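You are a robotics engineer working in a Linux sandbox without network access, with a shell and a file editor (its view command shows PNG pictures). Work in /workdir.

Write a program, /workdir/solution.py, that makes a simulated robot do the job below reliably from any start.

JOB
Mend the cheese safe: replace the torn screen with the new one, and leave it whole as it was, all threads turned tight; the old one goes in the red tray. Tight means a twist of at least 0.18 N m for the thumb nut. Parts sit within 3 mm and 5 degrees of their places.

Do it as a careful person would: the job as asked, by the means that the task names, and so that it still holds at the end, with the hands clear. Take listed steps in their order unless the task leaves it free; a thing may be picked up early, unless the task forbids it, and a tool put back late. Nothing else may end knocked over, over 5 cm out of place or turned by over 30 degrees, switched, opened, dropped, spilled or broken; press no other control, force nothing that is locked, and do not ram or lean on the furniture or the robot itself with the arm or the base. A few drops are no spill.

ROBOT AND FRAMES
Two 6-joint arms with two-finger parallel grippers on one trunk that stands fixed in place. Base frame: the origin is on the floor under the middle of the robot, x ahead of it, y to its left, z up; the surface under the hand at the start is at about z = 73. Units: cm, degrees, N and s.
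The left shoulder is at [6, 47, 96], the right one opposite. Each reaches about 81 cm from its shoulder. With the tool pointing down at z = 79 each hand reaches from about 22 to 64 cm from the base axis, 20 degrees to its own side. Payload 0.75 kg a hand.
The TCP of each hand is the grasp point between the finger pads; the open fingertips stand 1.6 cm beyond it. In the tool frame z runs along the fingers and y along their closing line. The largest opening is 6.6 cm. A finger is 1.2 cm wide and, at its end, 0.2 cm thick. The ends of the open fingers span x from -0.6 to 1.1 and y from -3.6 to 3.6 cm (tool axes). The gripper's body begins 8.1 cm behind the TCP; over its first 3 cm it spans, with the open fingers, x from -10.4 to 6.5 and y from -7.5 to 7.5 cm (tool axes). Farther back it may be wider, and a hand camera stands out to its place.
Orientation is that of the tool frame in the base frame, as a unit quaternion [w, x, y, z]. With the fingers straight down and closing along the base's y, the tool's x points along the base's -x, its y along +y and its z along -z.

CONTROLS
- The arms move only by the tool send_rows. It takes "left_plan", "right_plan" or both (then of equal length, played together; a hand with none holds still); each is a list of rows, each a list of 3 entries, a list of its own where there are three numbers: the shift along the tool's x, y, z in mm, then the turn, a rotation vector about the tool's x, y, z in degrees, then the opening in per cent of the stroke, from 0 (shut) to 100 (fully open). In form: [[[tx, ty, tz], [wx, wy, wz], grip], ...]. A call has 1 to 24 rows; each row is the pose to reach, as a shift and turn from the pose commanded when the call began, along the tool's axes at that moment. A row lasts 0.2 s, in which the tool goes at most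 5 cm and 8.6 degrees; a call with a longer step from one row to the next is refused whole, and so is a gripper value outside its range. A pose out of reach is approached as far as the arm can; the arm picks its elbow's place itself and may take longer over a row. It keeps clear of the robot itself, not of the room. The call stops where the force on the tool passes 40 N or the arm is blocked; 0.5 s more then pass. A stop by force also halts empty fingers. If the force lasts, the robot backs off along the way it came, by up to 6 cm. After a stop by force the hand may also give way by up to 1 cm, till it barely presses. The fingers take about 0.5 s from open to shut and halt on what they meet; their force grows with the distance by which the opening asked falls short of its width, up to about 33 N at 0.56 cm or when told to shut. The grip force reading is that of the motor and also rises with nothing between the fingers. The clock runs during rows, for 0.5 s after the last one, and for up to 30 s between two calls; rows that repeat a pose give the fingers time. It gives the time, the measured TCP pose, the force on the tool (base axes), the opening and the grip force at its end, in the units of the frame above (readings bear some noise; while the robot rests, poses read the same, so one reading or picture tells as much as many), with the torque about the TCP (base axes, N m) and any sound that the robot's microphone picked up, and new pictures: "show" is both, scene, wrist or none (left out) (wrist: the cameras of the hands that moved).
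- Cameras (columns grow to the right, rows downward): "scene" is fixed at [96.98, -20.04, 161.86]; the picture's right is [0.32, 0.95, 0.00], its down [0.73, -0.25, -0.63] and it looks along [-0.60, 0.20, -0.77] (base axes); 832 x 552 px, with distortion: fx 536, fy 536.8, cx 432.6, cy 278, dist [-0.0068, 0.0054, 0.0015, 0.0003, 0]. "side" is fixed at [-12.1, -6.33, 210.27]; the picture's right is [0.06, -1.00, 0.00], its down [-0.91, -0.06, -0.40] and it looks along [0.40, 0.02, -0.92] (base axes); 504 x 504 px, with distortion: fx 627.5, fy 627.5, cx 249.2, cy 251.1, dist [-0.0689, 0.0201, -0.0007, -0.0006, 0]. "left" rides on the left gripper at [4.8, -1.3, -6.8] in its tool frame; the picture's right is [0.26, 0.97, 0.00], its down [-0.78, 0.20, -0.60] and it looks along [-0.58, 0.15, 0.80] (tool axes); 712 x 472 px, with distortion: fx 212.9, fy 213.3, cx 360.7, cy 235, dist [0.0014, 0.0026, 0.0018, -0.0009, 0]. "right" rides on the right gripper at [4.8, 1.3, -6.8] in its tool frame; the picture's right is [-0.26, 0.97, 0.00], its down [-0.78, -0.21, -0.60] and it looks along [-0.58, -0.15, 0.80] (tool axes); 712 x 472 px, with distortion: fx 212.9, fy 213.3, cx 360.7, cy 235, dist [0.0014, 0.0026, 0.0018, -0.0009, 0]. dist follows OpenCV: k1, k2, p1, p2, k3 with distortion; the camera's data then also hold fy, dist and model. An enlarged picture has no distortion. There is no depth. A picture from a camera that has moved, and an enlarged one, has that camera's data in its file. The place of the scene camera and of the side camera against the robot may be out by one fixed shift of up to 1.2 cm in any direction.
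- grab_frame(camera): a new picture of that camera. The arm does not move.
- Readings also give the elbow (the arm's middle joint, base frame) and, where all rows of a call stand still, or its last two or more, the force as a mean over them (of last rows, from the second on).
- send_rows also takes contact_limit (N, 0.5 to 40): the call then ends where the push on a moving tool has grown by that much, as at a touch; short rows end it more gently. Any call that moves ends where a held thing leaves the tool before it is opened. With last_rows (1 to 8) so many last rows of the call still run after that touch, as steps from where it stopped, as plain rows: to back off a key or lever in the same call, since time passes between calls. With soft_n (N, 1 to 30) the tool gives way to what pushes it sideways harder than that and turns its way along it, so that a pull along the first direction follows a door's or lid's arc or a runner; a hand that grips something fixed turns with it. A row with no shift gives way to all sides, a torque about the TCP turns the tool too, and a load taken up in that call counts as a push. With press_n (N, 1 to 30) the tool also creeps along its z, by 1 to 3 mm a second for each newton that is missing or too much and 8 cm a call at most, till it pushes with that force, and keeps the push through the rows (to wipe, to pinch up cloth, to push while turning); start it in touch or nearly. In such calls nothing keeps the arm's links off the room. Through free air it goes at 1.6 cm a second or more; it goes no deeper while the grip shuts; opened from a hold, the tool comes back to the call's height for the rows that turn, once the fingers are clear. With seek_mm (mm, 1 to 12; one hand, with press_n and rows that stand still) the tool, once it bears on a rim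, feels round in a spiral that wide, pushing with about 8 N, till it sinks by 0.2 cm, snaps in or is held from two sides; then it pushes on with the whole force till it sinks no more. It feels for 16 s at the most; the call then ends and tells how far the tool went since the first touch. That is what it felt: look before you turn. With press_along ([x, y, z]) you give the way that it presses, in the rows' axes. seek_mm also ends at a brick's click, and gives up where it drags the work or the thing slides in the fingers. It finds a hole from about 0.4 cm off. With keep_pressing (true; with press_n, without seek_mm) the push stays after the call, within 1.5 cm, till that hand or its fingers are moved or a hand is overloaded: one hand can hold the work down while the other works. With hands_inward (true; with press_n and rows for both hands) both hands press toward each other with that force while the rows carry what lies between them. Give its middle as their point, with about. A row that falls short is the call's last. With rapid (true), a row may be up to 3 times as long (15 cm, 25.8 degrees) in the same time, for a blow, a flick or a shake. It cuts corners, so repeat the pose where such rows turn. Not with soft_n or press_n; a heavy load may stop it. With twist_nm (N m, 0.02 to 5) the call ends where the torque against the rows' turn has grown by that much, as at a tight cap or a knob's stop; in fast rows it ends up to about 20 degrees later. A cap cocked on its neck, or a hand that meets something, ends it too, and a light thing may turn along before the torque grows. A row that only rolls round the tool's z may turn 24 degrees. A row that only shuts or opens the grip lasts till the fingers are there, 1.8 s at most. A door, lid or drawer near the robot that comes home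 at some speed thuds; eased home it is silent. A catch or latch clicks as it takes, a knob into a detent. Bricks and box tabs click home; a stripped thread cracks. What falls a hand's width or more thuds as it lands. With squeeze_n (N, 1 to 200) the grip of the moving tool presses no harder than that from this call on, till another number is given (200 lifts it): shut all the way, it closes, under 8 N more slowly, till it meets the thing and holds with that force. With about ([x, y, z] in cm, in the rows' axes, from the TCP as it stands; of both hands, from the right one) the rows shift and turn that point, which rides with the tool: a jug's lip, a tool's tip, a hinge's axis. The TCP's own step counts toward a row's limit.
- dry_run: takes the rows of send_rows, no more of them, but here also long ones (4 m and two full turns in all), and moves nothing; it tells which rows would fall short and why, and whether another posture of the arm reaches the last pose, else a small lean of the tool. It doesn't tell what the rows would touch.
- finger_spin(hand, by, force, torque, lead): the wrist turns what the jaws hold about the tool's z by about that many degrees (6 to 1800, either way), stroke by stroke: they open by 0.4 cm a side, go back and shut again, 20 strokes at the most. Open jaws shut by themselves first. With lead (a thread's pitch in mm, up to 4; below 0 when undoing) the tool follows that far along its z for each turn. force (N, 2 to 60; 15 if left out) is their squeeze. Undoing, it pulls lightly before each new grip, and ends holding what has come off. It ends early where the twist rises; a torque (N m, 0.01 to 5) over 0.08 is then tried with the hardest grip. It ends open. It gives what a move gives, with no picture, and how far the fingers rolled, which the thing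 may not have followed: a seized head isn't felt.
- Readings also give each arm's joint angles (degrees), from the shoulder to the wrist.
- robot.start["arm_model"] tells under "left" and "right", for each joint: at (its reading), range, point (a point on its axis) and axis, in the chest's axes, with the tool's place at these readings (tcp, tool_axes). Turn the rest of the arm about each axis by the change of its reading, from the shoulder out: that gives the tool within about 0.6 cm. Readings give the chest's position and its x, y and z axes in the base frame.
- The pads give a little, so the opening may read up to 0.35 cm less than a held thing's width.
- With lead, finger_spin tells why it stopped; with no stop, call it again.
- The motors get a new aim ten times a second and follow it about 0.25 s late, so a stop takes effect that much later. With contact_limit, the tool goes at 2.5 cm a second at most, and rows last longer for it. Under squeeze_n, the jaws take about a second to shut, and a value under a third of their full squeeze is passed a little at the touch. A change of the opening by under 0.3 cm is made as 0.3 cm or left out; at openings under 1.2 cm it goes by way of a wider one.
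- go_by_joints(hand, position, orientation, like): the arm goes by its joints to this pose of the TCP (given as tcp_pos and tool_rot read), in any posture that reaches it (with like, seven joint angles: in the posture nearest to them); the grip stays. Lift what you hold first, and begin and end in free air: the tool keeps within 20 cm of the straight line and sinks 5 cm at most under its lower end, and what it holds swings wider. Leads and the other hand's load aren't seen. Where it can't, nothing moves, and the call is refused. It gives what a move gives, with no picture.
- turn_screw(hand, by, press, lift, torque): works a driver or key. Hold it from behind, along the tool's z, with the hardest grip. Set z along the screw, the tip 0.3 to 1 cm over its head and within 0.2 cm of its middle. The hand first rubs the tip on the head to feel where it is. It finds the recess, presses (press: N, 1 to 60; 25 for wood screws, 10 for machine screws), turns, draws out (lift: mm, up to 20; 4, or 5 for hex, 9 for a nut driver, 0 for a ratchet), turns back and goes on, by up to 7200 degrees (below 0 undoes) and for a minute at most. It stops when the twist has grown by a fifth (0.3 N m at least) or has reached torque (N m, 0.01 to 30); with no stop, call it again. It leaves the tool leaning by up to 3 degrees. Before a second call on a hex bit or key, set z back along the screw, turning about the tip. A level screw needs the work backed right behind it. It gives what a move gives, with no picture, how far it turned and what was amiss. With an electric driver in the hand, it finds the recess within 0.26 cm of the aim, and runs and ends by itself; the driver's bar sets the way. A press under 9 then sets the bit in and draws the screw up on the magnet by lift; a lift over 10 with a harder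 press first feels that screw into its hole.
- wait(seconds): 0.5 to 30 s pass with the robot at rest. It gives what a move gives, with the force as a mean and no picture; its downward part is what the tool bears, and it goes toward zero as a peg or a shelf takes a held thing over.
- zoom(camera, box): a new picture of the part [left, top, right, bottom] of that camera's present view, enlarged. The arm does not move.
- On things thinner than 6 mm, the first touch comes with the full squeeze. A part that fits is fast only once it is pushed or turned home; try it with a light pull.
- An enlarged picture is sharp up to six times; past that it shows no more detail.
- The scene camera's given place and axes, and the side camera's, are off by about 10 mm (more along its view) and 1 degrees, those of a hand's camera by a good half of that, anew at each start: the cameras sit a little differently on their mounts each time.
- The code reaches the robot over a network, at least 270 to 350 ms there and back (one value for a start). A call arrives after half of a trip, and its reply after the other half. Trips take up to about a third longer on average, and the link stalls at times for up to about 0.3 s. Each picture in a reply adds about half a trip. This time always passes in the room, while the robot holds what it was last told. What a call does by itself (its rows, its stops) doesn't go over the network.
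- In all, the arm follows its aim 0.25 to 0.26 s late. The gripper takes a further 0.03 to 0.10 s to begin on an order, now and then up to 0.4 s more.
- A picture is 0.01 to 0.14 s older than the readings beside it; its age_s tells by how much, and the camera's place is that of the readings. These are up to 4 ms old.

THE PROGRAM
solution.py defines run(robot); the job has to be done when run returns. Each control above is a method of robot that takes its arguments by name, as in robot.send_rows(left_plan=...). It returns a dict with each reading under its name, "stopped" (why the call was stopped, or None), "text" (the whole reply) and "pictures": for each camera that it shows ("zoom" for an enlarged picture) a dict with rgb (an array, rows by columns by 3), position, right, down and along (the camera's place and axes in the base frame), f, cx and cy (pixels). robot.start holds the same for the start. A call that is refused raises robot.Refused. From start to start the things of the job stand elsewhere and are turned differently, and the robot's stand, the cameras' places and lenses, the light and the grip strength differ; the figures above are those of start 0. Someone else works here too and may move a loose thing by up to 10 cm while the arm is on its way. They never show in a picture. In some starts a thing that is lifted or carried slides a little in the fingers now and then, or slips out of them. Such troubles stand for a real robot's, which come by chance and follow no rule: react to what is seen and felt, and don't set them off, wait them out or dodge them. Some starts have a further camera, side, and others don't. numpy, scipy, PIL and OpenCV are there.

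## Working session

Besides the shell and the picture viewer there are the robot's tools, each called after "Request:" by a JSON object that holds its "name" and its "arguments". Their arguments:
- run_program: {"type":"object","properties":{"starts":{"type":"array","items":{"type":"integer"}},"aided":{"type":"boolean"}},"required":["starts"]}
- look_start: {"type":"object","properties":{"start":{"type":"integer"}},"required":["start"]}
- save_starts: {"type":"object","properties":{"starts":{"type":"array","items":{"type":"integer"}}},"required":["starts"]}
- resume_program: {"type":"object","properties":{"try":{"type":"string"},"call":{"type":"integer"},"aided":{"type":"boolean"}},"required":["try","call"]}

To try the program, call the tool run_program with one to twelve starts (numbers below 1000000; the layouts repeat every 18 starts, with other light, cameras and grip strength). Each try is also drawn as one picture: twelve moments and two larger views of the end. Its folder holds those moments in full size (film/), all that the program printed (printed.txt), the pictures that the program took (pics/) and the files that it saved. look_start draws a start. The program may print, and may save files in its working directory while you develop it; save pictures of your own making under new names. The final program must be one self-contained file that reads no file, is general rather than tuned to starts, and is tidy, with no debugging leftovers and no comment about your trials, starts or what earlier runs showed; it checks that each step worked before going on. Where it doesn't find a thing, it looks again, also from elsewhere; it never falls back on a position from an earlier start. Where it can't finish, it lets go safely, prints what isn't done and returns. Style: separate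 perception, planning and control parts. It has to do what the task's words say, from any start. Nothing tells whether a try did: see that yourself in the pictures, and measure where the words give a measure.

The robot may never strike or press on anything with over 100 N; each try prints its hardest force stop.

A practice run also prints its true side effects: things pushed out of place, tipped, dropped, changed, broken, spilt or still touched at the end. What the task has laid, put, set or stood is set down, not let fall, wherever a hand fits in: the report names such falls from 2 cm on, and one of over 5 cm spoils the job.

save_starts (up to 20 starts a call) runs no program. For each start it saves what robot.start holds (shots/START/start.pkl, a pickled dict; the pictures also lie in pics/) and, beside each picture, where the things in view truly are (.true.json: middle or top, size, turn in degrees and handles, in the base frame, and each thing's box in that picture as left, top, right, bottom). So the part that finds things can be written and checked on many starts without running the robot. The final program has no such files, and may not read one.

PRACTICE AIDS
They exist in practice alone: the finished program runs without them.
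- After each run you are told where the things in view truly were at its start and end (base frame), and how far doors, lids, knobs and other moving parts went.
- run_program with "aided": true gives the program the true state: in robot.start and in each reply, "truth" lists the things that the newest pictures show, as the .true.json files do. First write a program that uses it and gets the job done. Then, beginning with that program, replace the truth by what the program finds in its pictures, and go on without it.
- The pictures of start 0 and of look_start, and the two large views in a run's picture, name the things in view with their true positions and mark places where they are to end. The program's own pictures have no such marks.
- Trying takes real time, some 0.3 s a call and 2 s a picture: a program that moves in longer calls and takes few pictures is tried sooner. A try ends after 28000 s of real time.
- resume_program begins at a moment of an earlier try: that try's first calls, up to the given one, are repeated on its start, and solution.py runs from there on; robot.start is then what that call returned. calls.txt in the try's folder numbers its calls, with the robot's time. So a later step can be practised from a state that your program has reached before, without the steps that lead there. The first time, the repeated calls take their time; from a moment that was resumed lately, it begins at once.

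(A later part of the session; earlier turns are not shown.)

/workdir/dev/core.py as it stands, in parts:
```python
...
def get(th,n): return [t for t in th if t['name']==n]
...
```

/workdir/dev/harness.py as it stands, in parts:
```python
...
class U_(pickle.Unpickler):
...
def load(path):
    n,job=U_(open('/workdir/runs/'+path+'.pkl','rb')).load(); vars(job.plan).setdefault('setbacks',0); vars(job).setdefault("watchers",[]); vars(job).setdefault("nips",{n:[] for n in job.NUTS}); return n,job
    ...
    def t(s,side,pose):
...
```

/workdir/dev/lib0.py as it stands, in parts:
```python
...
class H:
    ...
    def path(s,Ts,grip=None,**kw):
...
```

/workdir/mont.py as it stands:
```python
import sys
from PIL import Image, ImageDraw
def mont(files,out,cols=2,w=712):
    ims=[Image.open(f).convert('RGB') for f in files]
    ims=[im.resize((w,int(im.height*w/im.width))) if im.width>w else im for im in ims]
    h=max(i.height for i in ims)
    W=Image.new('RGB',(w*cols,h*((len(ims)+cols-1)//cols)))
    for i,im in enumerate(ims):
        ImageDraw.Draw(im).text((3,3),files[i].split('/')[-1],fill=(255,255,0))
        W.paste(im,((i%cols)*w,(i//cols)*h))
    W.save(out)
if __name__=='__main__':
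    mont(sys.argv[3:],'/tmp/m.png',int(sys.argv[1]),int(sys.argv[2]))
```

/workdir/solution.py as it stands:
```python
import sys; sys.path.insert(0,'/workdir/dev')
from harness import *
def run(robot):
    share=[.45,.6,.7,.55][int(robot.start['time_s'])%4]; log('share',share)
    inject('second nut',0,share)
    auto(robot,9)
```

Request:
{"name": "resume_program", "arguments": {"try": "041_start240", "call": 454, "aided": true}}

```text
start 240: the program ran to its end; ended at 1450 s after 181 calls; force stops 0; side effects: none; picture: runs/050_start240/film.png
truly, at the start (base frame, cm): cheese safe middle [40.5, 6.7, 81.8], turned -81.0 degrees; new screen middle [58.6, 30.3, 80.4], turned -95.0 degrees; fly screen middle [41.7, -0.6, 81.6], turned 9.0 degrees; fly screen middle [47.8, 7.9, 81.6], turned -81.0 degrees; fly screen middle [39.3, 14.0, 81.6], turned 9.0 degrees; safe roof middle [40.5, 6.7, 90.2], turned -81.0 degrees; thumb nut middle [31.6, 13.1, 90.0], turned -81.0 degrees; thumb nut middle [49.4, 0.3, 90.0], turned -81.0 degrees; torn screen middle [33.2, 5.5, 81.6], turned -81.0 degrees; scrap tray top [57.5, -24.1, 73.4], turned -86.0 degrees; screen holder middle [58.6, 30.3, 74.5], turned -95.0 degrees
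truly, at the end (base frame, cm): cheese safe middle [40.5, 6.6, 81.8], turned -78.0 degrees; new screen middle [33.3, 5.0, 81.6], turned -78.0 degrees; fly screen middle [42.1, -0.6, 81.6], turned 12.0 degrees; fly screen middle [47.8, 8.2, 81.6], turned -78.0 degrees; fly screen middle [38.9, 13.9, 81.6], turned 12.0 degrees; safe roof middle [40.6, 6.6, 90.2], turned -78.0 degrees; thumb nut middle [31.3, 12.6, 90.0], turned -68.0 degrees; thumb nut middle [42.3, -15.0, 73.8], turned 43.0 degrees; torn screen middle [59.5, -24.0, 73.7], turned 4.0 degrees; scrap tray top [57.7, -24.1, 73.4], turned -85.0 degrees; screen holder middle [58.9, 30.2, 74.5], turned -95.0 degrees
```

```bash
cd /workdir; for r in 047_start245 048_start246 049_start251 050_start240; do echo == $r; grep -v "     see" runs/$r/log.txt | grep "share\|INJECT\|SETBACK\| found \| right second\| grasp \|== end" | cut -c1-170; done
```

```text
== 047_start245
share 0.6
n398 t856.5 grasp second nut left 2.44 33.1
INJECT drop second nut [43.68 22.04 95.25]
n405 t869.8 SETBACK Stopped('injected drop')
n430 t966.1 found second nut table [ 45.59  13.79  73.7  -65.63  65.73  71.9 ] 85.05
n430 t966.1 right second nut left 90.18 -24 85.05 13.05
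n436 t990.2 SETBACK Moved('the second nut is not where it was')
n462 t1094.3 found second nut table [  46.14   15.6    74.63 -103.06   25.58  119.93] 81.54
n462 t1094.3 right second nut left 290.93 42 81.54 41.88
n467 t1111.6 SETBACK Moved('the second nut is not where it was')
n479 t1160.4 found second nut table [  45.63   14.94   72.88   -0.     -0.   -179.56] 0.0
n479 t1160.4 right second nut left 48.0 -30 0.0 0.0
n487 t1187.3 grasp second nut left 2.44 33.1
n503 t1239.5 found second nut table [49.66 49.01 73.38  0.52 37.64 -2.29] 37.64
n503 t1239.5 right second nut left -1.98 -18 37.64 0.0
n511 t1263.2 grasp second nut left 2.47 32.6
n526 t1312.7 found second nut table [ 38.05  29.02  72.89  -0.    -0.   -90.63] 0.0
n534 t1337.0 grasp second nut left 2.47 33.1
== end n649 t1612.2 real 1237
== 048_start246
share 0.7
n423 t889.0 grasp second nut left 2.49 33.1
INJECT drop second nut [ 29.9   10.94 100.53]
n430 t903.0 SETBACK Stopped('injected drop')
n439 t929.7 found second nut table [ 29.95  10.96  89.24   0.     0.   -89.81] 0.0
n439 t929.7 right second nut left 0.0 0 0.0 0.0
n447 t949.9 grasp second nut left 2.49 33.1
n462 t990.7 found second nut table [ 49.91  36.95  73.11  -0.    -0.   -90.61] 0.0
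n471 t1011.3 grasp second nut left 2.49 32.8
== end n625 t1322.7 real 873
== 049_start251
share 0.6
n446 t978.5 grasp second nut left 2.5 32.8
INJECT drop second nut [41.75 12.44 97.98]
n453 t991.1 SETBACK Stopped('injected drop')
n525 t1316.5 SETBACK Trouble('the second nut was not found')
n582 t1574.5 found second nut table [ 55.17  13.12  73.02 -16.64  34.47  45.28] 37.24
n582 t1574.5 SETBACK Trouble('neither hand can take the second nut')
n583 t1585.9 SETBACK Trouble('neither hand can take the second nut')
n584 t1587.9 SETBACK Trouble('neither hand can take the second nut')
== 050_start240
share 0.55
n465 t1036.7 grasp second nut left 2.49 33.5
INJECT drop second nut [38.33 18.49 95.61]
n472 t1048.9 SETBACK Stopped('injected drop')
n481 t1076.0 found second nut table [ 38.39  18.34  72.87   0.     0.   -88.76] 0.0
n481 t1076.0 right second nut left 102.0 -30 0.0 0.0
n493 t1106.3 grasp second nut left 2.46 33.2
n508 t1150.9 found second nut table [ 50.    48.98  72.77  -0.    -0.   -91.64] 0.0
n516 t1170.5 grasp second nut left 2.46 33.1
== end n635 t1450.2 real 765
```

```bash
cd /workdir && cat > /tmp/t.py <<'E'
import sys,os; sys.path.insert(0,'/workdir/dev'); os.makedirs('/tmp/ov',exist_ok=True); os.chdir('/tmp/ov')
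from harness import *
f=open(f'/workdir/runs/{sys.argv[1]}/ops.pkl','rb'); W=U_(f).load(); last=None
while True:
    try: name,a,k,o,n,th=U_(f).load()
    except EOFError: break
    if th and int(sys.argv[2])<=n<=int(sys.argv[3]):
        s=[(t['centre'],t.get('tilt')) for t in th if t['name']=='thumb nut' and t['centre'][1]>0]
        if s!=last: print(n,a[0],s)
        last=s
E
python /tmp/t.py 047_start245 405 490;  awk "/^n405 /,/^n487 /" runs/047_start245/log.txt | awk '/     see/{k=$2" "$3" "$4" "$5; s=$6*$6*$7; if(!(k in m)){o[++n]=k; m[k]=s; c[k]=$6" "$7; f[k]=c[k]} else if(s>m[k]){m[k]=s;c[k]=$6" "$7}; next} {for(i=1;i<=n;i++)print "   ",o[i],"first",f[o[i]],"best",c[o[i]]; n=0; print substr($0,1,150)}'; python mont.py 4 400 $(ls runs/047_start245/dbg_04[0-6]* | tail -n +2| head -20)
```

```text
408 left [([45.6, 14.9, 74.0], 37)]
488 left [([45.7, 14.8, 74.0], 37)]
n405 t869.8 SETBACK Stopped('injected drop')
    408 left second nut first 0.15 12 best 0.15 12
    410 left second nut first 0.14 11 best 0.14 11
    412 left second nut first 0.93 25 best 1.00 35
    414 left second nut first 0.73 27 best 1.00 25
    416 left second nut first 0.95 19 best 0.93 28
    418 left second nut first 0.84 31 best 1.00 37
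    426 left second nut first 0.83 20 best 1.00 32
    428 left second nut first 0.59 24 best 0.90 26
    430 left second nut first 0.96 25 best 0.96 27
n430 t966.1 found second nut table [ 45.59  13.79  73.7  -65.63  65.73  71.9 ] 85.05
n430 t966.1 right second nut left 90.18 -24 85.05 13.05
    434 left second nut first 0.58 28 best 0.59 29
    436 left second nut first 0.35 28 best 0.40 31
n436 t990.2 SETBACK Moved('the second nut is not where it was')
    440 left second nut first 0.15 12 best 0.15 12
    442 left second nut first 0.15 12 best 0.15 12
    444 left second nut first 0.77 20 best 1.00 34
    446 left second nut first 0.64 28 best 0.93 27
    448 left second nut first 0.92 24 best 0.96 26
    450 left second nut first 0.88 23 best 0.97 39
    458 left second nut first 0.81 21 best 1.00 34
    460 left second nut first 0.56 23 best 1.00 28
    462 left second nut first 0.86 25 best 0.93 25
n462 t1094.3 found second nut table [  46.14   15.6    74.63 -103.06   25.58  119.93] 81.54
n462 t1094.3 right second nut left 290.93 42 81.54 41.88
    465 left second nut first 0.43 32 best 0.50 37
    467 left second nut first 0.32 18 best 0.37 22
n467 t1111.6 SETBACK Moved('the second nut is not where it was')
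    471 left second nut first 0.19 15 best 0.19 15
    473 left second nut first 0.14 11 best 0.14 11
    475 left second nut first 0.81 21 best 1.00 35
    477 left second nut first 0.60 26 best 1.00 27
    479 left second nut first 0.93 28 best 0.93 28
n479 t1160.4 found second nut table [  45.63   14.94   72.88   -0.     -0.   -179.56] 0.0
n479 t1160.4 right second nut left 48.0 -30 0.0 0.0
    482 left second nut first 0.97 29 best 0.97 29
    484 left second nut first 0.68 49 best 0.68 49
    486 left second nut first 0.62 38 best 0.62 38
n487 t1187.3 grasp second nut left 2.44 33.1
```

View /tmp/m.png

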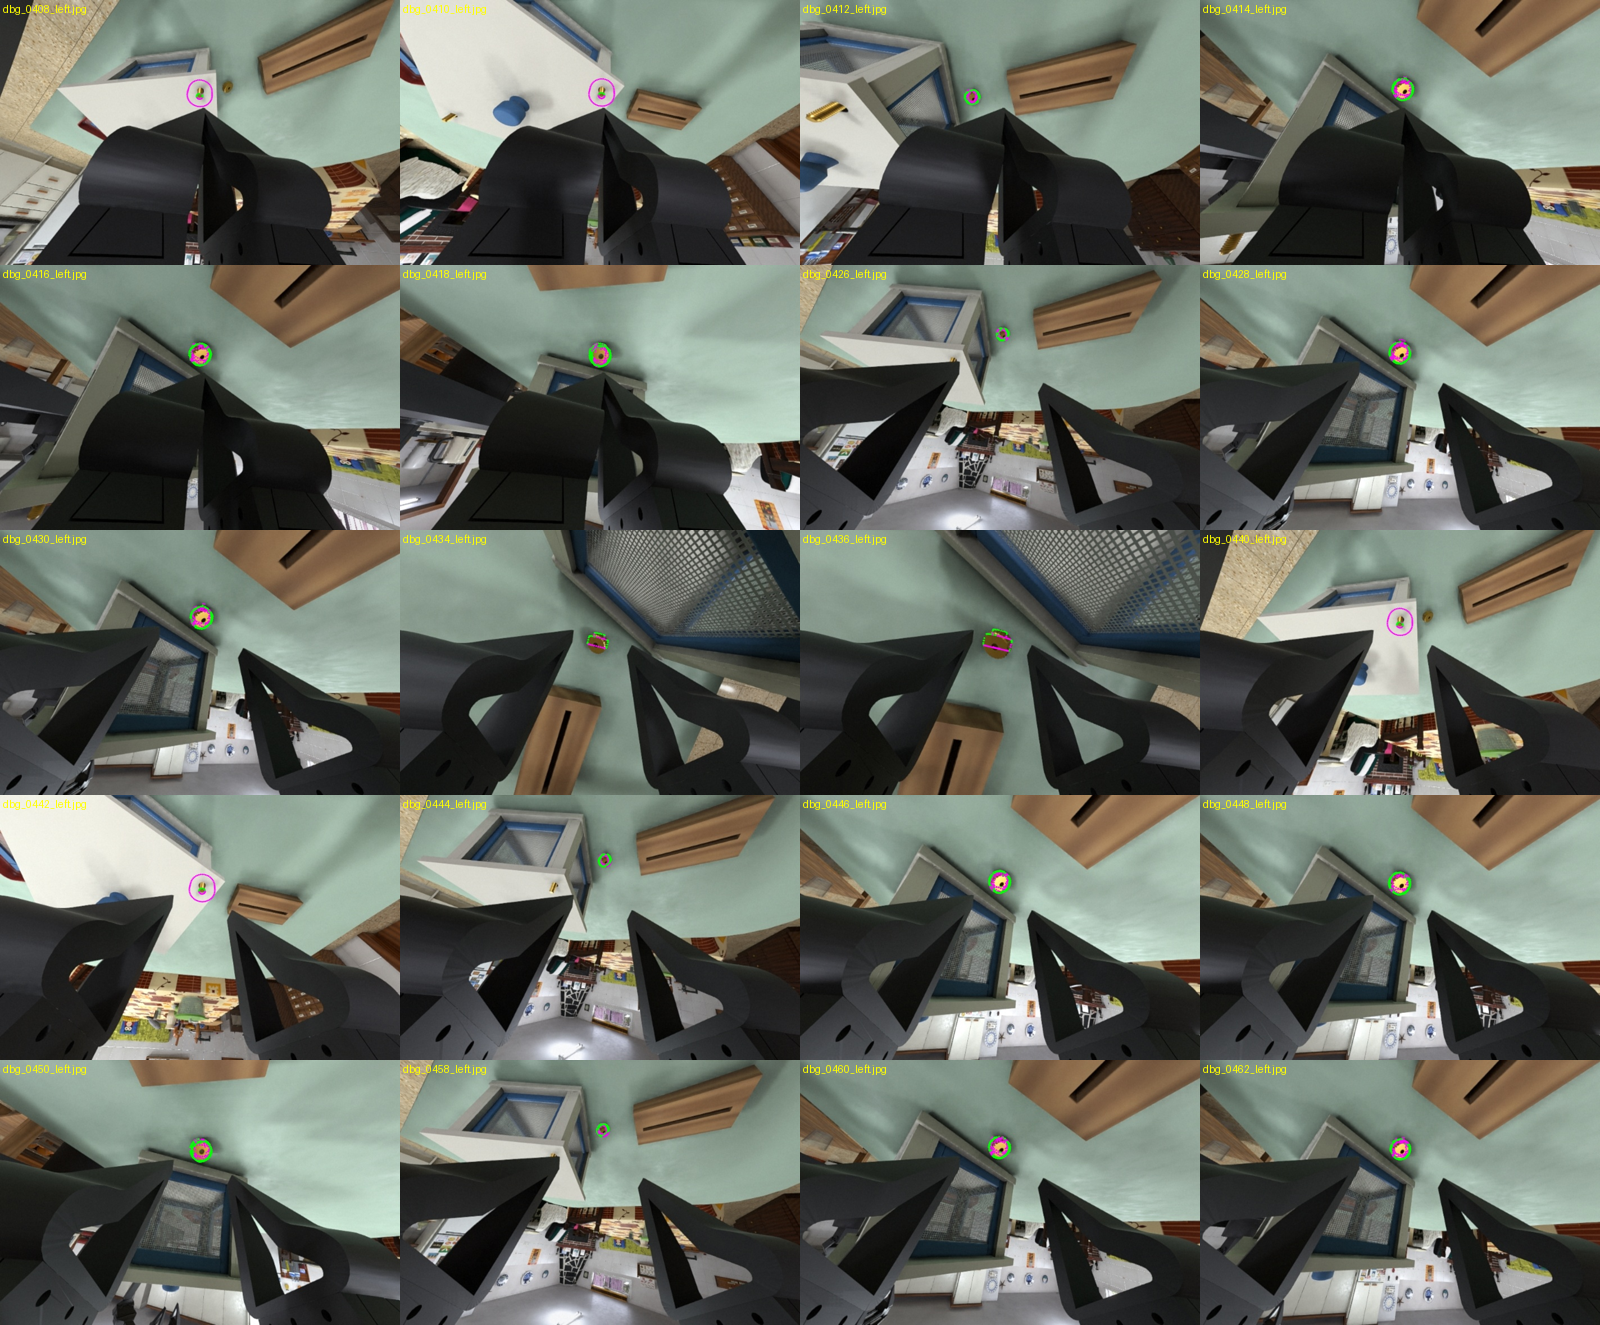

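```bash
cd /workdir && cp -r src bak/src_15 && python dev/build.py solution.py && wc -l solution.py && cp solution.py bak/solution_051.py && head -60 solution.py && ls
```

```text
unused ['run']
undefined []
unknown attrs []
long [] lines 2497
2496 solution.py
"""Mend the cheese safe: swap its torn screen for the new one and close it up again.

Lengths are in cm, angles in degrees, and a pose is a 4 x 4 matrix. The parts of this file:
geometry, shapes, perception, planning, control, and the job itself.
"""
from collections import namedtuple
from contextlib import suppress
from copy import deepcopy
from functools import lru_cache, partial
from itertools import islice, permutations, product

import cv2
import numpy as np
from numpy.linalg import inv, norm
from scipy.spatial import ConvexHull
from scipy.spatial.transform import Rotation


class Trouble(Exception):
    """A step could not be done."""


# ======================================================================== geometry

OTHER = {"left": "right", "right": "left"}
UP = np.array([0.0, 0.0, 1.0])


def rot(vector):
    return cv2.Rodrigues(np.radians(np.asarray(vector, float)))[0]


def rot_z(angle):
    return rot([0, 0, angle])


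def turn_of(pose):
    """The rotation vector of a pose or a rotation matrix."""
    return np.degrees(Rotation.from_matrix(pose[:3, :3]).as_rotvec())


def frame(rotation=None, origin=(0, 0, 0)):
    pose = np.eye(4)
    if rotation is not None:
        pose[:3, :3] = rotation
    pose[:3, 3] = origin
    return pose


def shift(x=0.0, y=0.0, z=0.0):
    return frame(None, (x, y, z))


def nudge(step):
    """The pose of a shift and a rotation vector."""
    return frame(rot(step[3:]), step[:3])


def step_of(pose):
    return np.r_[pose[:3, 3], turn_of(pose)]
bak
dev
mont.py
pics
runs
shots
solution.py
src
start0
tab.py
```

Request:
{"name": "run_program", "arguments": {"starts": [300,301,302,303,304,305,306,307,308,309,310,311]}}

```text
start 300: the program ran to its end; ended at 1448 s after 709 calls; force stops 0; side effects: none; picture: runs/051_start300/film.png
truly, at the start (base frame, cm): cheese safe middle [33.2, 11.8, 81.8], turned -40.0 degrees; new screen middle [38.4, 32.1, 80.4], turned -55.0 degrees; fly screen middle [38.9, 7.0, 81.6], turned 50.0 degrees; fly screen middle [38.0, 17.4, 81.6], turned -40.0 degrees; fly screen middle [27.6, 16.6, 81.6], turned 50.0 degrees; safe roof middle [33.2, 11.8, 90.2], turned -40.0 degrees; thumb nut middle [22.3, 10.9, 90.0], turned -40.0 degrees; thumb nut middle [44.2, 12.6, 90.0], turned -40.0 degrees; torn screen middle [28.4, 6.1, 81.6], turned -40.0 degrees; scrap tray top [67.0, -16.8, 73.4], turned -49.0 degrees; screen holder middle [38.4, 32.1, 74.5], turned -55.0 degrees
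truly, at the end (base frame, cm): cheese safe middle [32.7, 12.7, 81.8], turned -36.0 degrees; new screen middle [28.3, 6.7, 81.6], turned -36.0 degrees; fly screen middle [38.6, 8.3, 81.6], turned 54.0 degrees; fly screen middle [37.0, 18.7, 81.6], turned -36.0 degrees; fly screen middle [26.7, 17.1, 81.6], turned 54.0 degrees; safe roof middle [32.7, 12.8, 90.2], turned -36.0 degrees; thumb nut middle [21.8, 11.0, 90.0], turned -158.0 degrees; thumb nut middle [43.5, 14.4, 90.0], turned 171.0 degrees; torn screen middle [67.8, -16.0, 73.7], turned 41.0 degrees; scrap tray top [66.9, -16.8, 73.4], turned -49.0 degrees; screen holder middle [38.4, 32.1, 74.5], turned -55.0 degrees
The cheese safe is mended.

start 301: the program ran to its end; ended at 2221 s after 971 calls; force stops 0; side effects: none; picture: runs/051_start301/film.png
truly, at the start (base frame, cm): cheese safe middle [42.1, 2.7, 81.8], turned -77.0 degrees; new screen middle [47.4, 26.5, 80.4], turned -97.0 degrees; fly screen middle [43.8, -4.5, 81.6], turned 13.0 degrees; fly screen middle [49.3, 4.5, 81.6], turned -77.0 degrees; fly screen middle [40.4, 9.9, 81.6], turned 13.0 degrees; safe roof middle [42.1, 2.7, 90.2], turned -77.0 degrees; thumb nut middle [32.8, 8.5, 90.0], turned -77.0 degrees; thumb nut middle [51.5, -3.0, 90.0], turned -77.0 degrees; torn screen middle [34.9, 1.0, 81.6], turned -77.0 degrees; scrap tray top [41.8, -23.9, 73.4], turned -112.0 degrees; screen holder middle [47.4, 26.5, 74.5], turned -97.0 degrees; red tray middle [41.8, -23.9, 74.2], turned -112.0 degrees
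truly, at the end (base frame, cm): cheese safe middle [42.4, 2.1, 81.8], turned -82.0 degrees; new screen middle [35.1, 1.1, 81.6], turned -82.0 degrees; fly screen middle [43.4, -5.2, 81.6], turned 8.0 degrees; fly screen middle [49.8, 3.2, 81.6], turned -82.0 degrees; fly screen middle [41.3, 9.5, 81.6], turned 8.0 degrees; safe roof middle [42.4, 2.1, 90.2], turned -82.0 degrees; thumb nut middle [33.6, 8.7, 90.0], turned 94.0 degrees; thumb nut middle [51.2, -4.4, 90.0], turned 78.0 degrees; torn screen middle [41.6, -24.1, 73.7], turned 68.0 degrees; scrap tray top [41.9, -23.8, 73.4], turned -111.0 degrees; red tray middle [41.9, -23.8, 74.2], turned -111.0 degrees; screen holder middle [47.1, 26.6, 74.5], turned -97.0 degrees
The cheese safe is mended.

start 302: the program ran to its end; ended at 1895 s after 808 calls; force stops 0; side effects: none; picture: runs/051_start302/film.png
truly, at the start (base frame, cm): cheese safe middle [39.7, 8.4, 81.8], turned -36.0 degrees; new screen middle [28.4, 30.8, 80.4], turned -37.0 degrees; fly screen middle [45.7, 4.0, 81.6], turned 54.0 degrees; fly screen middle [44.0, 14.3, 81.6], turned -36.0 degrees; fly screen middle [33.7, 12.7, 81.6], turned 54.0 degrees; safe roof middle [39.7, 8.4, 90.2], turned -36.0 degrees; thumb nut middle [28.8, 6.7, 90.0], turned -36.0 degrees; thumb nut middle [50.5, 10.0, 90.0], turned -36.0 degrees; torn screen middle [35.3, 2.4, 81.6], turned -36.0 degrees; scrap tray top [64.8, -14.4, 73.4], turned -43.0 degrees; screen holder middle [28.4, 30.8, 74.5], turned -37.0 degrees; red tray middle [64.8, -14.4, 74.2], turned -43.0 degrees
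truly, at the end (base frame, cm): cheese safe middle [39.6, 9.9, 81.8], turned -33.0 degrees; new screen middle [35.5, 3.7, 81.6], turned -33.0 degrees; fly screen middle [45.8, 5.8, 81.6], turned 57.0 degrees; fly screen middle [43.7, 16.0, 81.6], turned -33.0 degrees; fly screen middle [33.4, 13.9, 81.6], turned 56.0 degrees; safe roof middle [39.7, 9.9, 90.2], turned -33.0 degrees; thumb nut middle [28.9, 7.6, 90.0], turned 116.0 degrees; thumb nut middle [50.3, 12.1, 90.0], turned 100.0 degrees; torn screen middle [65.6, -13.5, 73.7], turned 47.0 degrees; scrap tray top [64.9, -14.2, 73.4], turned -42.0 degrees; screen holder middle [28.4, 30.8, 74.5], turned -37.0 degrees
The cheese safe is mended.

start 303: the program ran to its end; ended at 1794 s after 796 calls; force stops 0; side effects: none; picture: runs/051_start303/film.png
truly, at the start (base frame, cm): cheese safe middle [43.1, 0.8, 81.8], turned -117.0 degrees; new screen middle [52.3, 30.4, 80.4], turned -76.0 degrees; fly screen middle [39.8, -5.8, 81.6], turned -27.0 degrees; fly screen middle [49.7, -2.6, 81.6], turned -117.0 degrees; fly screen middle [46.5, 7.4, 81.6], turned -27.0 degrees; safe roof middle [43.1, 0.8, 90.2], turned -117.0 degrees; thumb nut middle [39.8, 11.3, 90.0], turned -117.0 degrees; thumb nut middle [46.5, -9.6, 90.0], turned -117.0 degrees; torn screen middle [36.6, 4.2, 81.6], turned -117.0 degrees; scrap tray top [56.3, -24.7, 73.4], turned -80.0 degrees; screen holder middle [52.3, 30.4, 74.5], turned -76.0 degrees; red tray middle [56.3, -24.7, 74.2], turned -80.0 degrees
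truly, at the end (base frame, cm): cheese safe middle [43.0, 0.1, 81.8], turned -121.0 degrees; new screen middle [36.7, 4.0, 81.6], turned -121.0 degrees; fly screen middle [39.3, -6.2, 81.6], turned -31.0 degrees; fly screen middle [49.3, -3.7, 81.6], turned -121.0 degrees; fly screen middle [46.8, 6.5, 81.6], turned -31.0 degrees; safe roof middle [43.1, 0.1, 90.2], turned -121.0 degrees; thumb nut middle [40.4, 10.8, 90.0], turned 53.0 degrees; thumb nut middle [45.7, -10.5, 90.0], turned 37.0 degrees; torn screen middle [58.2, -24.2, 73.7], turned 10.0 degrees; scrap tray top [56.4, -24.7, 73.4], turned -80.0 degrees; screen holder middle [52.3, 30.4, 74.5], turned -76.0 degrees
The cheese safe is mended.

start 304: the program ran to its end; ended at 1843 s after 810 calls; force stops 0; side effects: none; picture: runs/051_start304/film.png
truly, at the start (base frame, cm): cheese safe middle [42.5, 11.2, 81.8], turned -56.0 degrees; new screen middle [52.7, 38.9, 80.4], turned -65.0 degrees; fly screen middle [46.7, 5.1, 81.6], turned 34.0 degrees; fly screen middle [48.6, 15.3, 81.6], turned -56.0 degrees; fly screen middle [38.3, 17.3, 81.6], turned 34.0 degrees; safe roof middle [42.5, 11.2, 90.2], turned -56.0 degrees; thumb nut middle [31.7, 13.2, 90.0], turned -56.0 degrees; thumb nut middle [53.3, 9.2, 90.0], turned -56.0 degrees; torn screen middle [36.4, 7.0, 81.6], turned -56.0 degrees; scrap tray top [43.6, -19.1, 73.4], turned -126.0 degrees; red tray middle [43.6, -19.1, 74.2], turned -126.0 degrees; screen holder middle [52.7, 38.9, 74.5], turned -65.0 degrees
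truly, at the end (base frame, cm): cheese safe middle [41.3, 13.6, 81.8], turned -48.0 degrees; new screen middle [35.9, 8.7, 81.6], turned -48.0 degrees; fly screen middle [46.3, 8.2, 81.6], turned 42.0 degrees; fly screen middle [46.8, 18.6, 81.6], turned -48.0 degrees; fly screen middle [36.4, 19.1, 81.6], turned 42.0 degrees; safe roof middle [41.3, 13.6, 90.2], turned -48.0 degrees; thumb nut middle [30.4, 14.3, 90.0], turned 163.0 degrees; thumb nut middle [52.3, 13.0, 90.0], turned 36.0 degrees; torn screen middle [42.8, -18.6, 73.7], turned -36.0 degrees; scrap tray top [43.6, -19.1, 73.4], turned -126.0 degrees; red tray middle [43.6, -19.1, 74.2], turned -126.0 degrees; screen holder middle [52.7, 38.9, 74.5], turned -65.0 degrees
The cheese safe is mended.

start 305: the program ran to its end; ended at 2202 s after 965 calls; force stops 0; side effects: none; picture: runs/051_start305/film.png
truly, at the start (base frame, cm): cheese safe middle [41.4, 2.9, 81.8], turned -81.0 degrees; new screen middle [58.4, 5.9, 80.4], turned -93.0 degrees; fly screen middle [42.6, -4.4, 81.6], turned 9.0 degrees; fly screen middle [48.8, 4.1, 81.6], turned -81.0 degrees; fly screen middle [40.3, 10.2, 81.6], turned 9.0 degrees; safe roof middle [41.4, 2.9, 90.2], turned -81.0 degrees; thumb nut middle [32.6, 9.4, 90.0], turned -81.0 degrees; thumb nut middle [50.3, -3.5, 90.0], turned -81.0 degrees; torn screen middle [34.1, 1.8, 81.6], turned -81.0 degrees; scrap tray top [48.0, -38.8, 73.4], turned 128.0 degrees; red tray middle [48.0, -38.8, 74.2], turned 128.0 degrees; screen holder middle [58.4, 5.9, 74.5], turned -93.0 degrees
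truly, at the end (base frame, cm): cheese safe middle [41.5, 2.8, 81.8], turned -78.0 degrees; new screen middle [34.3, 1.3, 81.6], turned 102.0 degrees; fly screen middle [43.0, -4.4, 81.6], turned 12.0 degrees; fly screen middle [48.8, 4.3, 81.6], turned -78.0 degrees; fly screen middle [40.0, 10.1, 81.6], turned 12.0 degrees; safe roof middle [41.5, 2.7, 90.2], turned -79.0 degrees; thumb nut middle [32.4, 8.8, 90.0], turned 99.0 degrees; thumb nut middle [50.6, -3.3, 90.0], turned 17.0 degrees; torn screen middle [49.6, -37.7, 73.7], turned 38.0 degrees; scrap tray top [48.1, -38.7, 73.4], turned 128.0 degrees; red tray middle [48.1, -38.7, 74.2], turned 128.0 degrees
The cheese safe is mended.

start 306: the program ran to its end; ended at 2015 s after 961 calls; force stops 0; side effects: none; picture: runs/051_start306/film.png
truly, at the start (base frame, cm): cheese safe middle [45.0, 12.9, 81.8], turned -84.0 degrees; new screen middle [61.1, 23.0, 80.4], turned -96.0 degrees; fly screen middle [45.7, 5.5, 81.6], turned 6.0 degrees; fly screen middle [52.3, 13.6, 81.6], turned -84.0 degrees; fly screen middle [44.2, 20.2, 81.6], turned 6.0 degrees; safe roof middle [45.0, 12.9, 90.2], turned -84.0 degrees; thumb nut middle [36.4, 19.7, 90.0], turned -84.0 degrees; thumb nut middle [53.5, 6.0, 90.0], turned -84.0 degrees; torn screen middle [37.6, 12.1, 81.6], turned -84.0 degrees; scrap tray top [55.4, -27.1, 73.4], turned 88.0 degrees; screen holder middle [61.1, 23.0, 74.5], turned -96.0 degrees; red tray middle [55.4, -27.1, 74.2], turned 88.0 degrees
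truly, at the end (base frame, cm): cheese safe middle [45.3, 13.4, 81.8], turned -84.0 degrees; new screen middle [37.9, 12.6, 81.6], turned -84.0 degrees; fly screen middle [46.1, 6.0, 81.6], turned 6.0 degrees; fly screen middle [52.7, 14.2, 81.6], turned -84.0 degrees; fly screen middle [44.4, 20.7, 81.6], turned 6.0 degrees; safe roof middle [45.2, 13.4, 90.2], turned -84.0 degrees; thumb nut middle [36.7, 20.2, 90.0], turned 65.0 degrees; thumb nut middle [53.8, 6.5, 90.0], turned 2.0 degrees; torn screen middle [56.4, -27.2, 73.7], turned -2.0 degrees; scrap tray top [55.6, -27.1, 73.4], turned 88.0 degrees
The cheese safe is mended.

start 307: the program ran to its end; ended at 2518 s after 1141 calls; force stops 0; side effects: none; picture: runs/051_start307/film.png
truly, at the start (base frame, cm): cheese safe middle [47.0, 7.0, 81.8], turned -87.0 degrees; new screen middle [54.6, 33.5, 80.4], turned -86.0 degrees; fly screen middle [47.4, -0.3, 81.6], turned 3.0 degrees; fly screen middle [54.4, 7.4, 81.6], turned -87.0 degrees; fly screen middle [46.7, 14.4, 81.6], turned 3.0 degrees; safe roof middle [47.0, 7.0, 90.2], turned -87.0 degrees; thumb nut middle [38.9, 14.4, 90.0], turned -87.0 degrees; thumb nut middle [55.2, -0.3, 90.0], turned -87.0 degrees; torn screen middle [39.6, 6.7, 81.6], turned -87.0 degrees; scrap tray top [57.3, -19.4, 73.4], turned -68.0 degrees; red tray middle [57.3, -19.4, 74.2], turned -68.0 degrees
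truly, at the end (base frame, cm): cheese safe middle [47.2, 5.9, 81.8], turned -87.0 degrees; new screen middle [39.8, 5.5, 81.6], turned -87.0 degrees; fly screen middle [47.6, -1.5, 81.6], turned 3.0 degrees; fly screen middle [54.6, 6.3, 81.6], turned -87.0 degrees; fly screen middle [46.8, 13.3, 81.6], turned 3.0 degrees; safe roof middle [47.3, 5.9, 90.2], turned -87.0 degrees; thumb nut middle [39.0, 13.1, 90.0], turned 102.0 degrees; thumb nut middle [55.4, -1.4, 90.0], turned -12.0 degrees; torn screen middle [59.2, -18.6, 73.7], turned 22.0 degrees; scrap tray top [57.5, -19.3, 73.4], turned -68.0 degrees
The cheese safe is mended.

start 308: the program ran to its end; ended at 1759 s after 760 calls; force stops 0; side effects: none; picture: runs/051_start308/film.png
truly, at the start (base frame, cm): cheese safe middle [43.8, -1.4, 81.8], turned -92.0 degrees; new screen middle [56.6, 30.7, 80.4], turned -98.0 degrees; fly screen middle [43.6, -8.8, 81.6], turned -2.0 degrees; fly screen middle [51.2, -1.6, 81.6], turned -92.0 degrees; fly screen middle [44.0, 6.0, 81.6], turned -2.0 degrees; safe roof middle [43.8, -1.4, 90.2], turned -92.0 degrees; thumb nut middle [36.3, 6.6, 90.0], turned -92.0 degrees; thumb nut middle [51.3, -9.4, 90.0], turned -92.0 degrees; torn screen middle [36.4, -1.2, 81.6], turned -92.0 degrees; scrap tray top [45.5, -25.1, 73.4], turned -88.0 degrees; red tray middle [45.5, -25.1, 74.2], turned -88.0 degrees; screen holder middle [56.6, 30.7, 74.5], turned -98.0 degrees
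truly, at the end (base frame, cm): cheese safe middle [44.1, -1.0, 81.8], turned -87.0 degrees; new screen middle [36.7, -1.3, 81.6], turned -87.0 degrees; fly screen middle [44.4, -8.4, 81.6], turned 3.0 degrees; fly screen middle [51.6, -0.6, 81.6], turned -87.0 degrees; fly screen middle [43.8, 6.4, 81.6], turned 2.0 degrees; safe roof middle [44.2, -0.9, 90.2], turned -87.0 degrees; thumb nut middle [36.0, 6.4, 90.0], turned 116.0 degrees; thumb nut middle [52.2, -8.4, 90.0], turned 88.0 degrees; torn screen middle [44.5, -24.8, 73.7], turned 2.0 degrees; scrap tray top [45.7, -25.0, 73.4], turned -88.0 degrees; red tray middle [45.7, -25.0, 74.2], turned -88.0 degrees
The cheese safe is mended.

start 309: the program ran to its end; ended at 1683 s after 712 calls; force stops 0; side effects: none; picture: runs/051_start309/film.png
truly, at the start (base frame, cm): cheese safe middle [45.1, -0.1, 81.8], turned -109.0 degrees; new screen middle [57.4, 27.0, 80.4], turned -122.0 degrees; fly screen middle [42.6, -7.1, 81.6], turned -19.0 degrees; fly screen middle [52.1, -2.5, 81.6], turned -109.0 degrees; fly screen middle [47.5, 6.9, 81.6], turned -19.0 degrees; safe roof middle [45.1, -0.1, 90.2], turned -109.0 degrees; thumb nut middle [40.2, 9.7, 90.0], turned -109.0 degrees; thumb nut middle [49.9, -10.0, 90.0], turned -109.0 degrees; torn screen middle [38.1, 2.3, 81.6], turned -109.0 degrees; scrap tray top [58.2, -24.0, 73.4], turned -99.0 degrees
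truly, at the end (base frame, cm): cheese safe middle [45.3, -0.1, 81.8], turned -109.0 degrees; new screen middle [38.3, 2.3, 81.6], turned 71.0 degrees; fly screen middle [42.9, -7.1, 81.6], turned -19.0 degrees; fly screen middle [52.3, -2.5, 81.6], turned -109.0 degrees; fly screen middle [47.7, 6.9, 81.6], turned -19.0 degrees; safe roof middle [45.4, 0.0, 90.2], turned -109.0 degrees; thumb nut middle [40.5, 9.8, 90.0], turned 67.0 degrees; thumb nut middle [50.1, -9.9, 90.0], turned 103.0 degrees; torn screen middle [58.8, -24.3, 73.7], turned -9.0 degrees; scrap tray top [58.3, -24.0, 73.4], turned -99.0 degrees
The cheese safe is mended.

start 310: the program ran to its end; ended at 2320 s after 1016 calls; force stops 0; side effects: none; picture: runs/051_start310/film.png
truly, at the start (base frame, cm): cheese safe middle [40.3, 8.0, 81.8], turned -96.0 degrees; new screen middle [56.4, 15.2, 80.4], turned -88.0 degrees; fly screen middle [39.5, 0.6, 81.6], turned -6.0 degrees; fly screen middle [47.7, 7.2, 81.6], turned -96.0 degrees; fly screen middle [41.1, 15.4, 81.6], turned -6.0 degrees; safe roof middle [40.3, 8.0, 90.2], turned -96.0 degrees; thumb nut middle [33.5, 16.6, 90.0], turned -96.0 degrees; thumb nut middle [47.1, -0.6, 90.0], turned -96.0 degrees; torn screen middle [33.0, 8.8, 81.6], turned -96.0 degrees; scrap tray top [53.0, -28.4, 73.4], turned -106.0 degrees; screen holder middle [56.4, 15.2, 74.5], turned -88.0 degrees; red tray middle [53.0, -28.4, 74.2], turned -106.0 degrees
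truly, at the end (base frame, cm): cheese safe middle [41.4, 8.2, 81.8], turned -106.0 degrees; new screen middle [34.3, 10.3, 81.6], turned -106.0 degrees; fly screen middle [39.3, 1.1, 81.6], turned -16.0 degrees; fly screen middle [48.5, 6.2, 81.6], turned -106.0 degrees; fly screen middle [43.4, 15.4, 81.6], turned -16.0 degrees; safe roof middle [41.4, 8.1, 90.2], turned -106.0 degrees; thumb nut middle [36.1, 17.8, 90.0], turned 97.0 degrees; thumb nut middle [46.7, -1.3, 90.0], turned -63.0 degrees; torn screen middle [53.2, -28.0, 73.7], turned -16.0 degrees; scrap tray top [53.3, -28.5, 73.4], turned -106.0 degrees
The cheese safe is mended.

start 311: the program ran to its end; ended at 1636 s after 719 calls; force stops 0; side effects: none; picture: runs/051_start311/film.png
truly, at the start (base frame, cm): cheese safe middle [45.6, 6.7, 81.8], turned -106.0 degrees; new screen middle [63.8, 23.2, 80.4], turned -87.0 degrees; fly screen middle [43.5, -0.4, 81.6], turned -16.0 degrees; fly screen middle [52.7, 4.7, 81.6], turned -106.0 degrees; fly screen middle [47.6, 13.8, 81.6], turned -16.0 degrees; safe roof middle [45.6, 6.7, 90.2], turned -106.0 degrees; thumb nut middle [40.2, 16.3, 90.0], turned -106.0 degrees; thumb nut middle [50.9, -2.9, 90.0], turned -106.0 degrees; torn screen middle [38.5, 8.7, 81.6], turned -106.0 degrees; scrap tray top [49.9, -25.6, 73.4], turned -113.0 degrees; red tray middle [49.9, -25.6, 74.2], turned -113.0 degrees
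truly, at the end (base frame, cm): cheese safe middle [46.0, 6.2, 81.8], turned -107.0 degrees; new screen middle [38.9, 8.4, 81.6], turned -107.0 degrees; fly screen middle [43.8, -0.9, 81.6], turned -17.0 degrees; fly screen middle [53.1, 4.0, 81.6], turned -107.0 degrees; fly screen middle [48.2, 13.2, 81.6], turned -17.0 degrees; safe roof middle [46.1, 6.1, 90.2], turned -107.0 degrees; thumb nut middle [40.9, 15.9, 90.0], turned 154.0 degrees; thumb nut middle [51.1, -3.5, 90.0], turned 58.0 degrees; torn screen middle [50.0, -26.4, 73.7], turned 67.0 degrees; scrap tray top [50.1, -25.2, 73.4], turned -113.0 degrees; red tray middle [50.1, -25.2, 74.2], turned -113.0 degrees
The cheese safe is mended.
```

View /workdir/runs/051_start305/film.png

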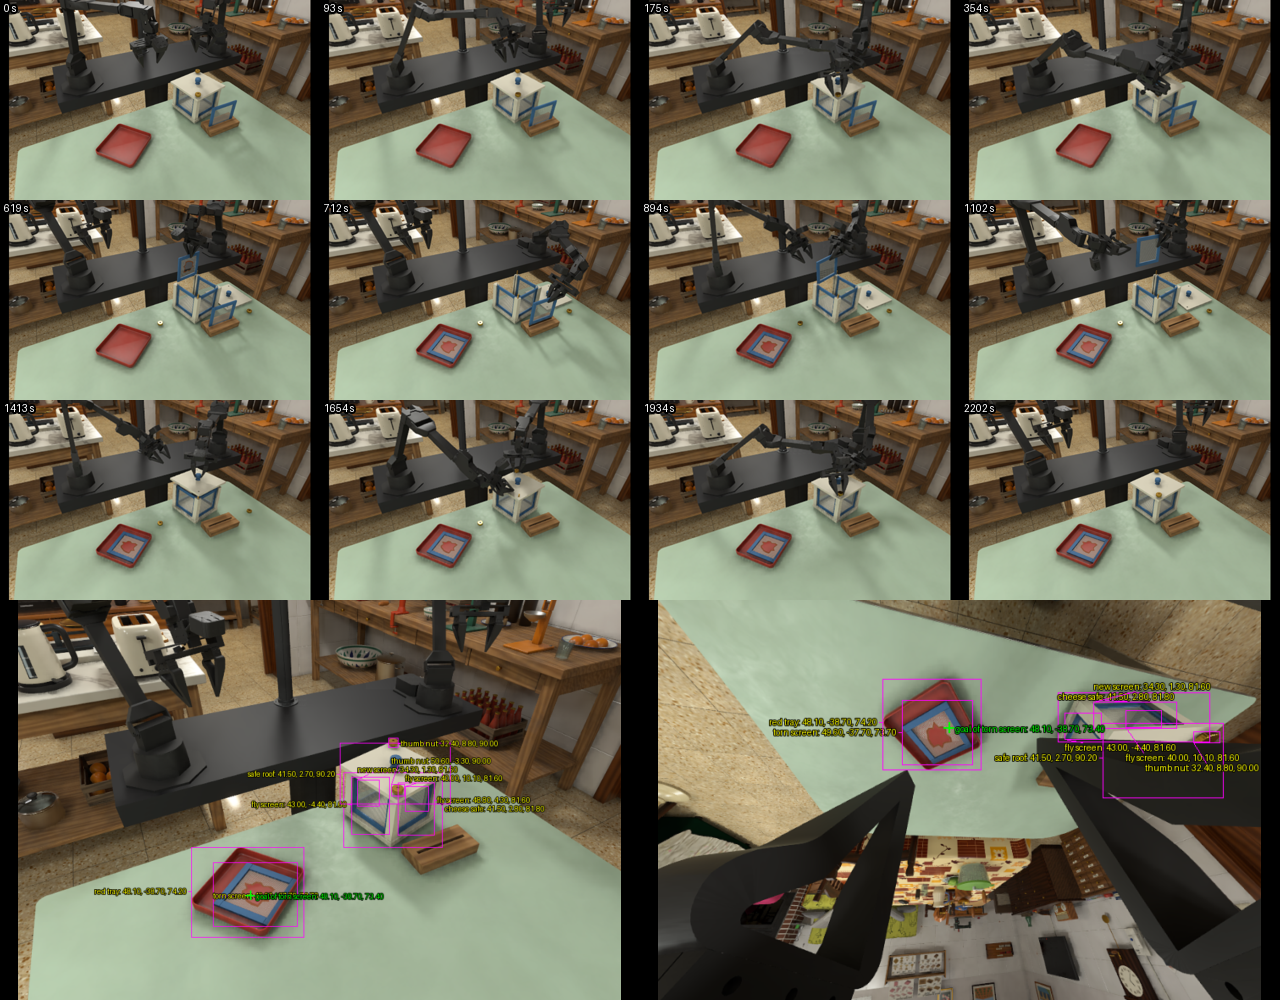

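```bash
cd /workdir && wc -l src/* && grep -n -i "flip\|symm\|either way\|either face\|180" src/*.py | head -50; ls runs/051_start305 runs/051_start305/film; ls runs/051_start305/pics | wc -l
```

```text
   188 src/a_geometry.py
   197 src/b_shapes.py
   233 src/c_picture.py
   286 src/d_world.py
   102 src/e_search.py
   460 src/f_plan.py
   171 src/g_control.py
   289 src/h_crew.py
   588 src/i_job.py
  2514 total
src/a_geometry.py:106:    return rot_z(yaw) @ rot([0, 180 - lean, 0])
src/b_shapes.py:74:    return [apply(frame(rot_z(turn)), (half, along, height)) for turn in (0, 90, 180, 270)
src/b_shapes.py:131:                          ((0, 1), (180, 1), (90, 8), (38, 8)) for turn in range(0, 45 * turns, 45)])
src/b_shapes.py:147:SCREEN = SCREEN._replace(rests=[frame(rot_z(turn)) @ ON_ITS_BACK for turn in range(0, 180, 15)])
src/b_shapes.py:148:UPSIDE_DOWN = frame(rot([180, 0, 0]), (0, 0, SCREEN_TALL))
src/b_shapes.py:162:              *(box((8.5, 9), span(9), (0, 2.5)).moved(frame(rot_z(turn))) for turn in (0, 90, 180, 270))],
src/b_shapes.py:168:SLOTS = [frame(rot_z(turn)) @ shift(-7.4, 0, 2.2) for turn in (0, 90, 180, 270)]
src/b_shapes.py:177:              for turn in (0, 90, 180, 270)] + STUD_BULK
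src/b_shapes.py:184:                  [frame(rot_z(turn)) for turn in range(0, 180, 15)])
src/b_shapes.py:192:    solids += [part.moved(frame(rot_z(turn))) for turn in (0, 90, 180, 270) for part in POST]
src/f_plan.py:48:              @ bar_grip(0, 0, roll) for way in (-1, 1) for roll in (0, 180)]
src/f_plan.py:358:        grips = product(np.arange(-4, 4.1, 1), range(-60, 61, 5), (0, 180))
src/f_plan.py:386:            yield self.slot_stand(slot, (0, 180), short, spare)
src/f_plan.py:413:        turns = [way * turn for turn in (45, 30, 60, 90, 135, 120, 150, 0, 180) for way in (1, -1)]
src/f_plan.py:415:                                                 (0, 180)):
src/i_job.py:428:            places = [world.pose("safe") @ ROOF_SEAT @ frame(rot_z(turn)) for turn in (0, 180)]
src/i_job.py:434:            seat = ROOF_SEAT @ frame(rot_z(180 * round(heading((inv(world.pose("safe")) @ place)[:3, 0]) / 180)))
src/i_job.py:460:                    picture = self.regard(side, mesh[:3, 3], 15, bearings=[facing + swing, facing + 180 + swing],
runs/051_start305:
calls.txt
film
film.png
pics
printed.txt
solution.py

runs/051_start305/film:
00_0s.png
01_93s.png
02_175s.png
03_354s.png
04_619s.png
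05_712s.png
06_894s.png
07_1102s.png
08_1413s.png
09_1654s.png
10_1934s.png
11_2202s.png
860
```

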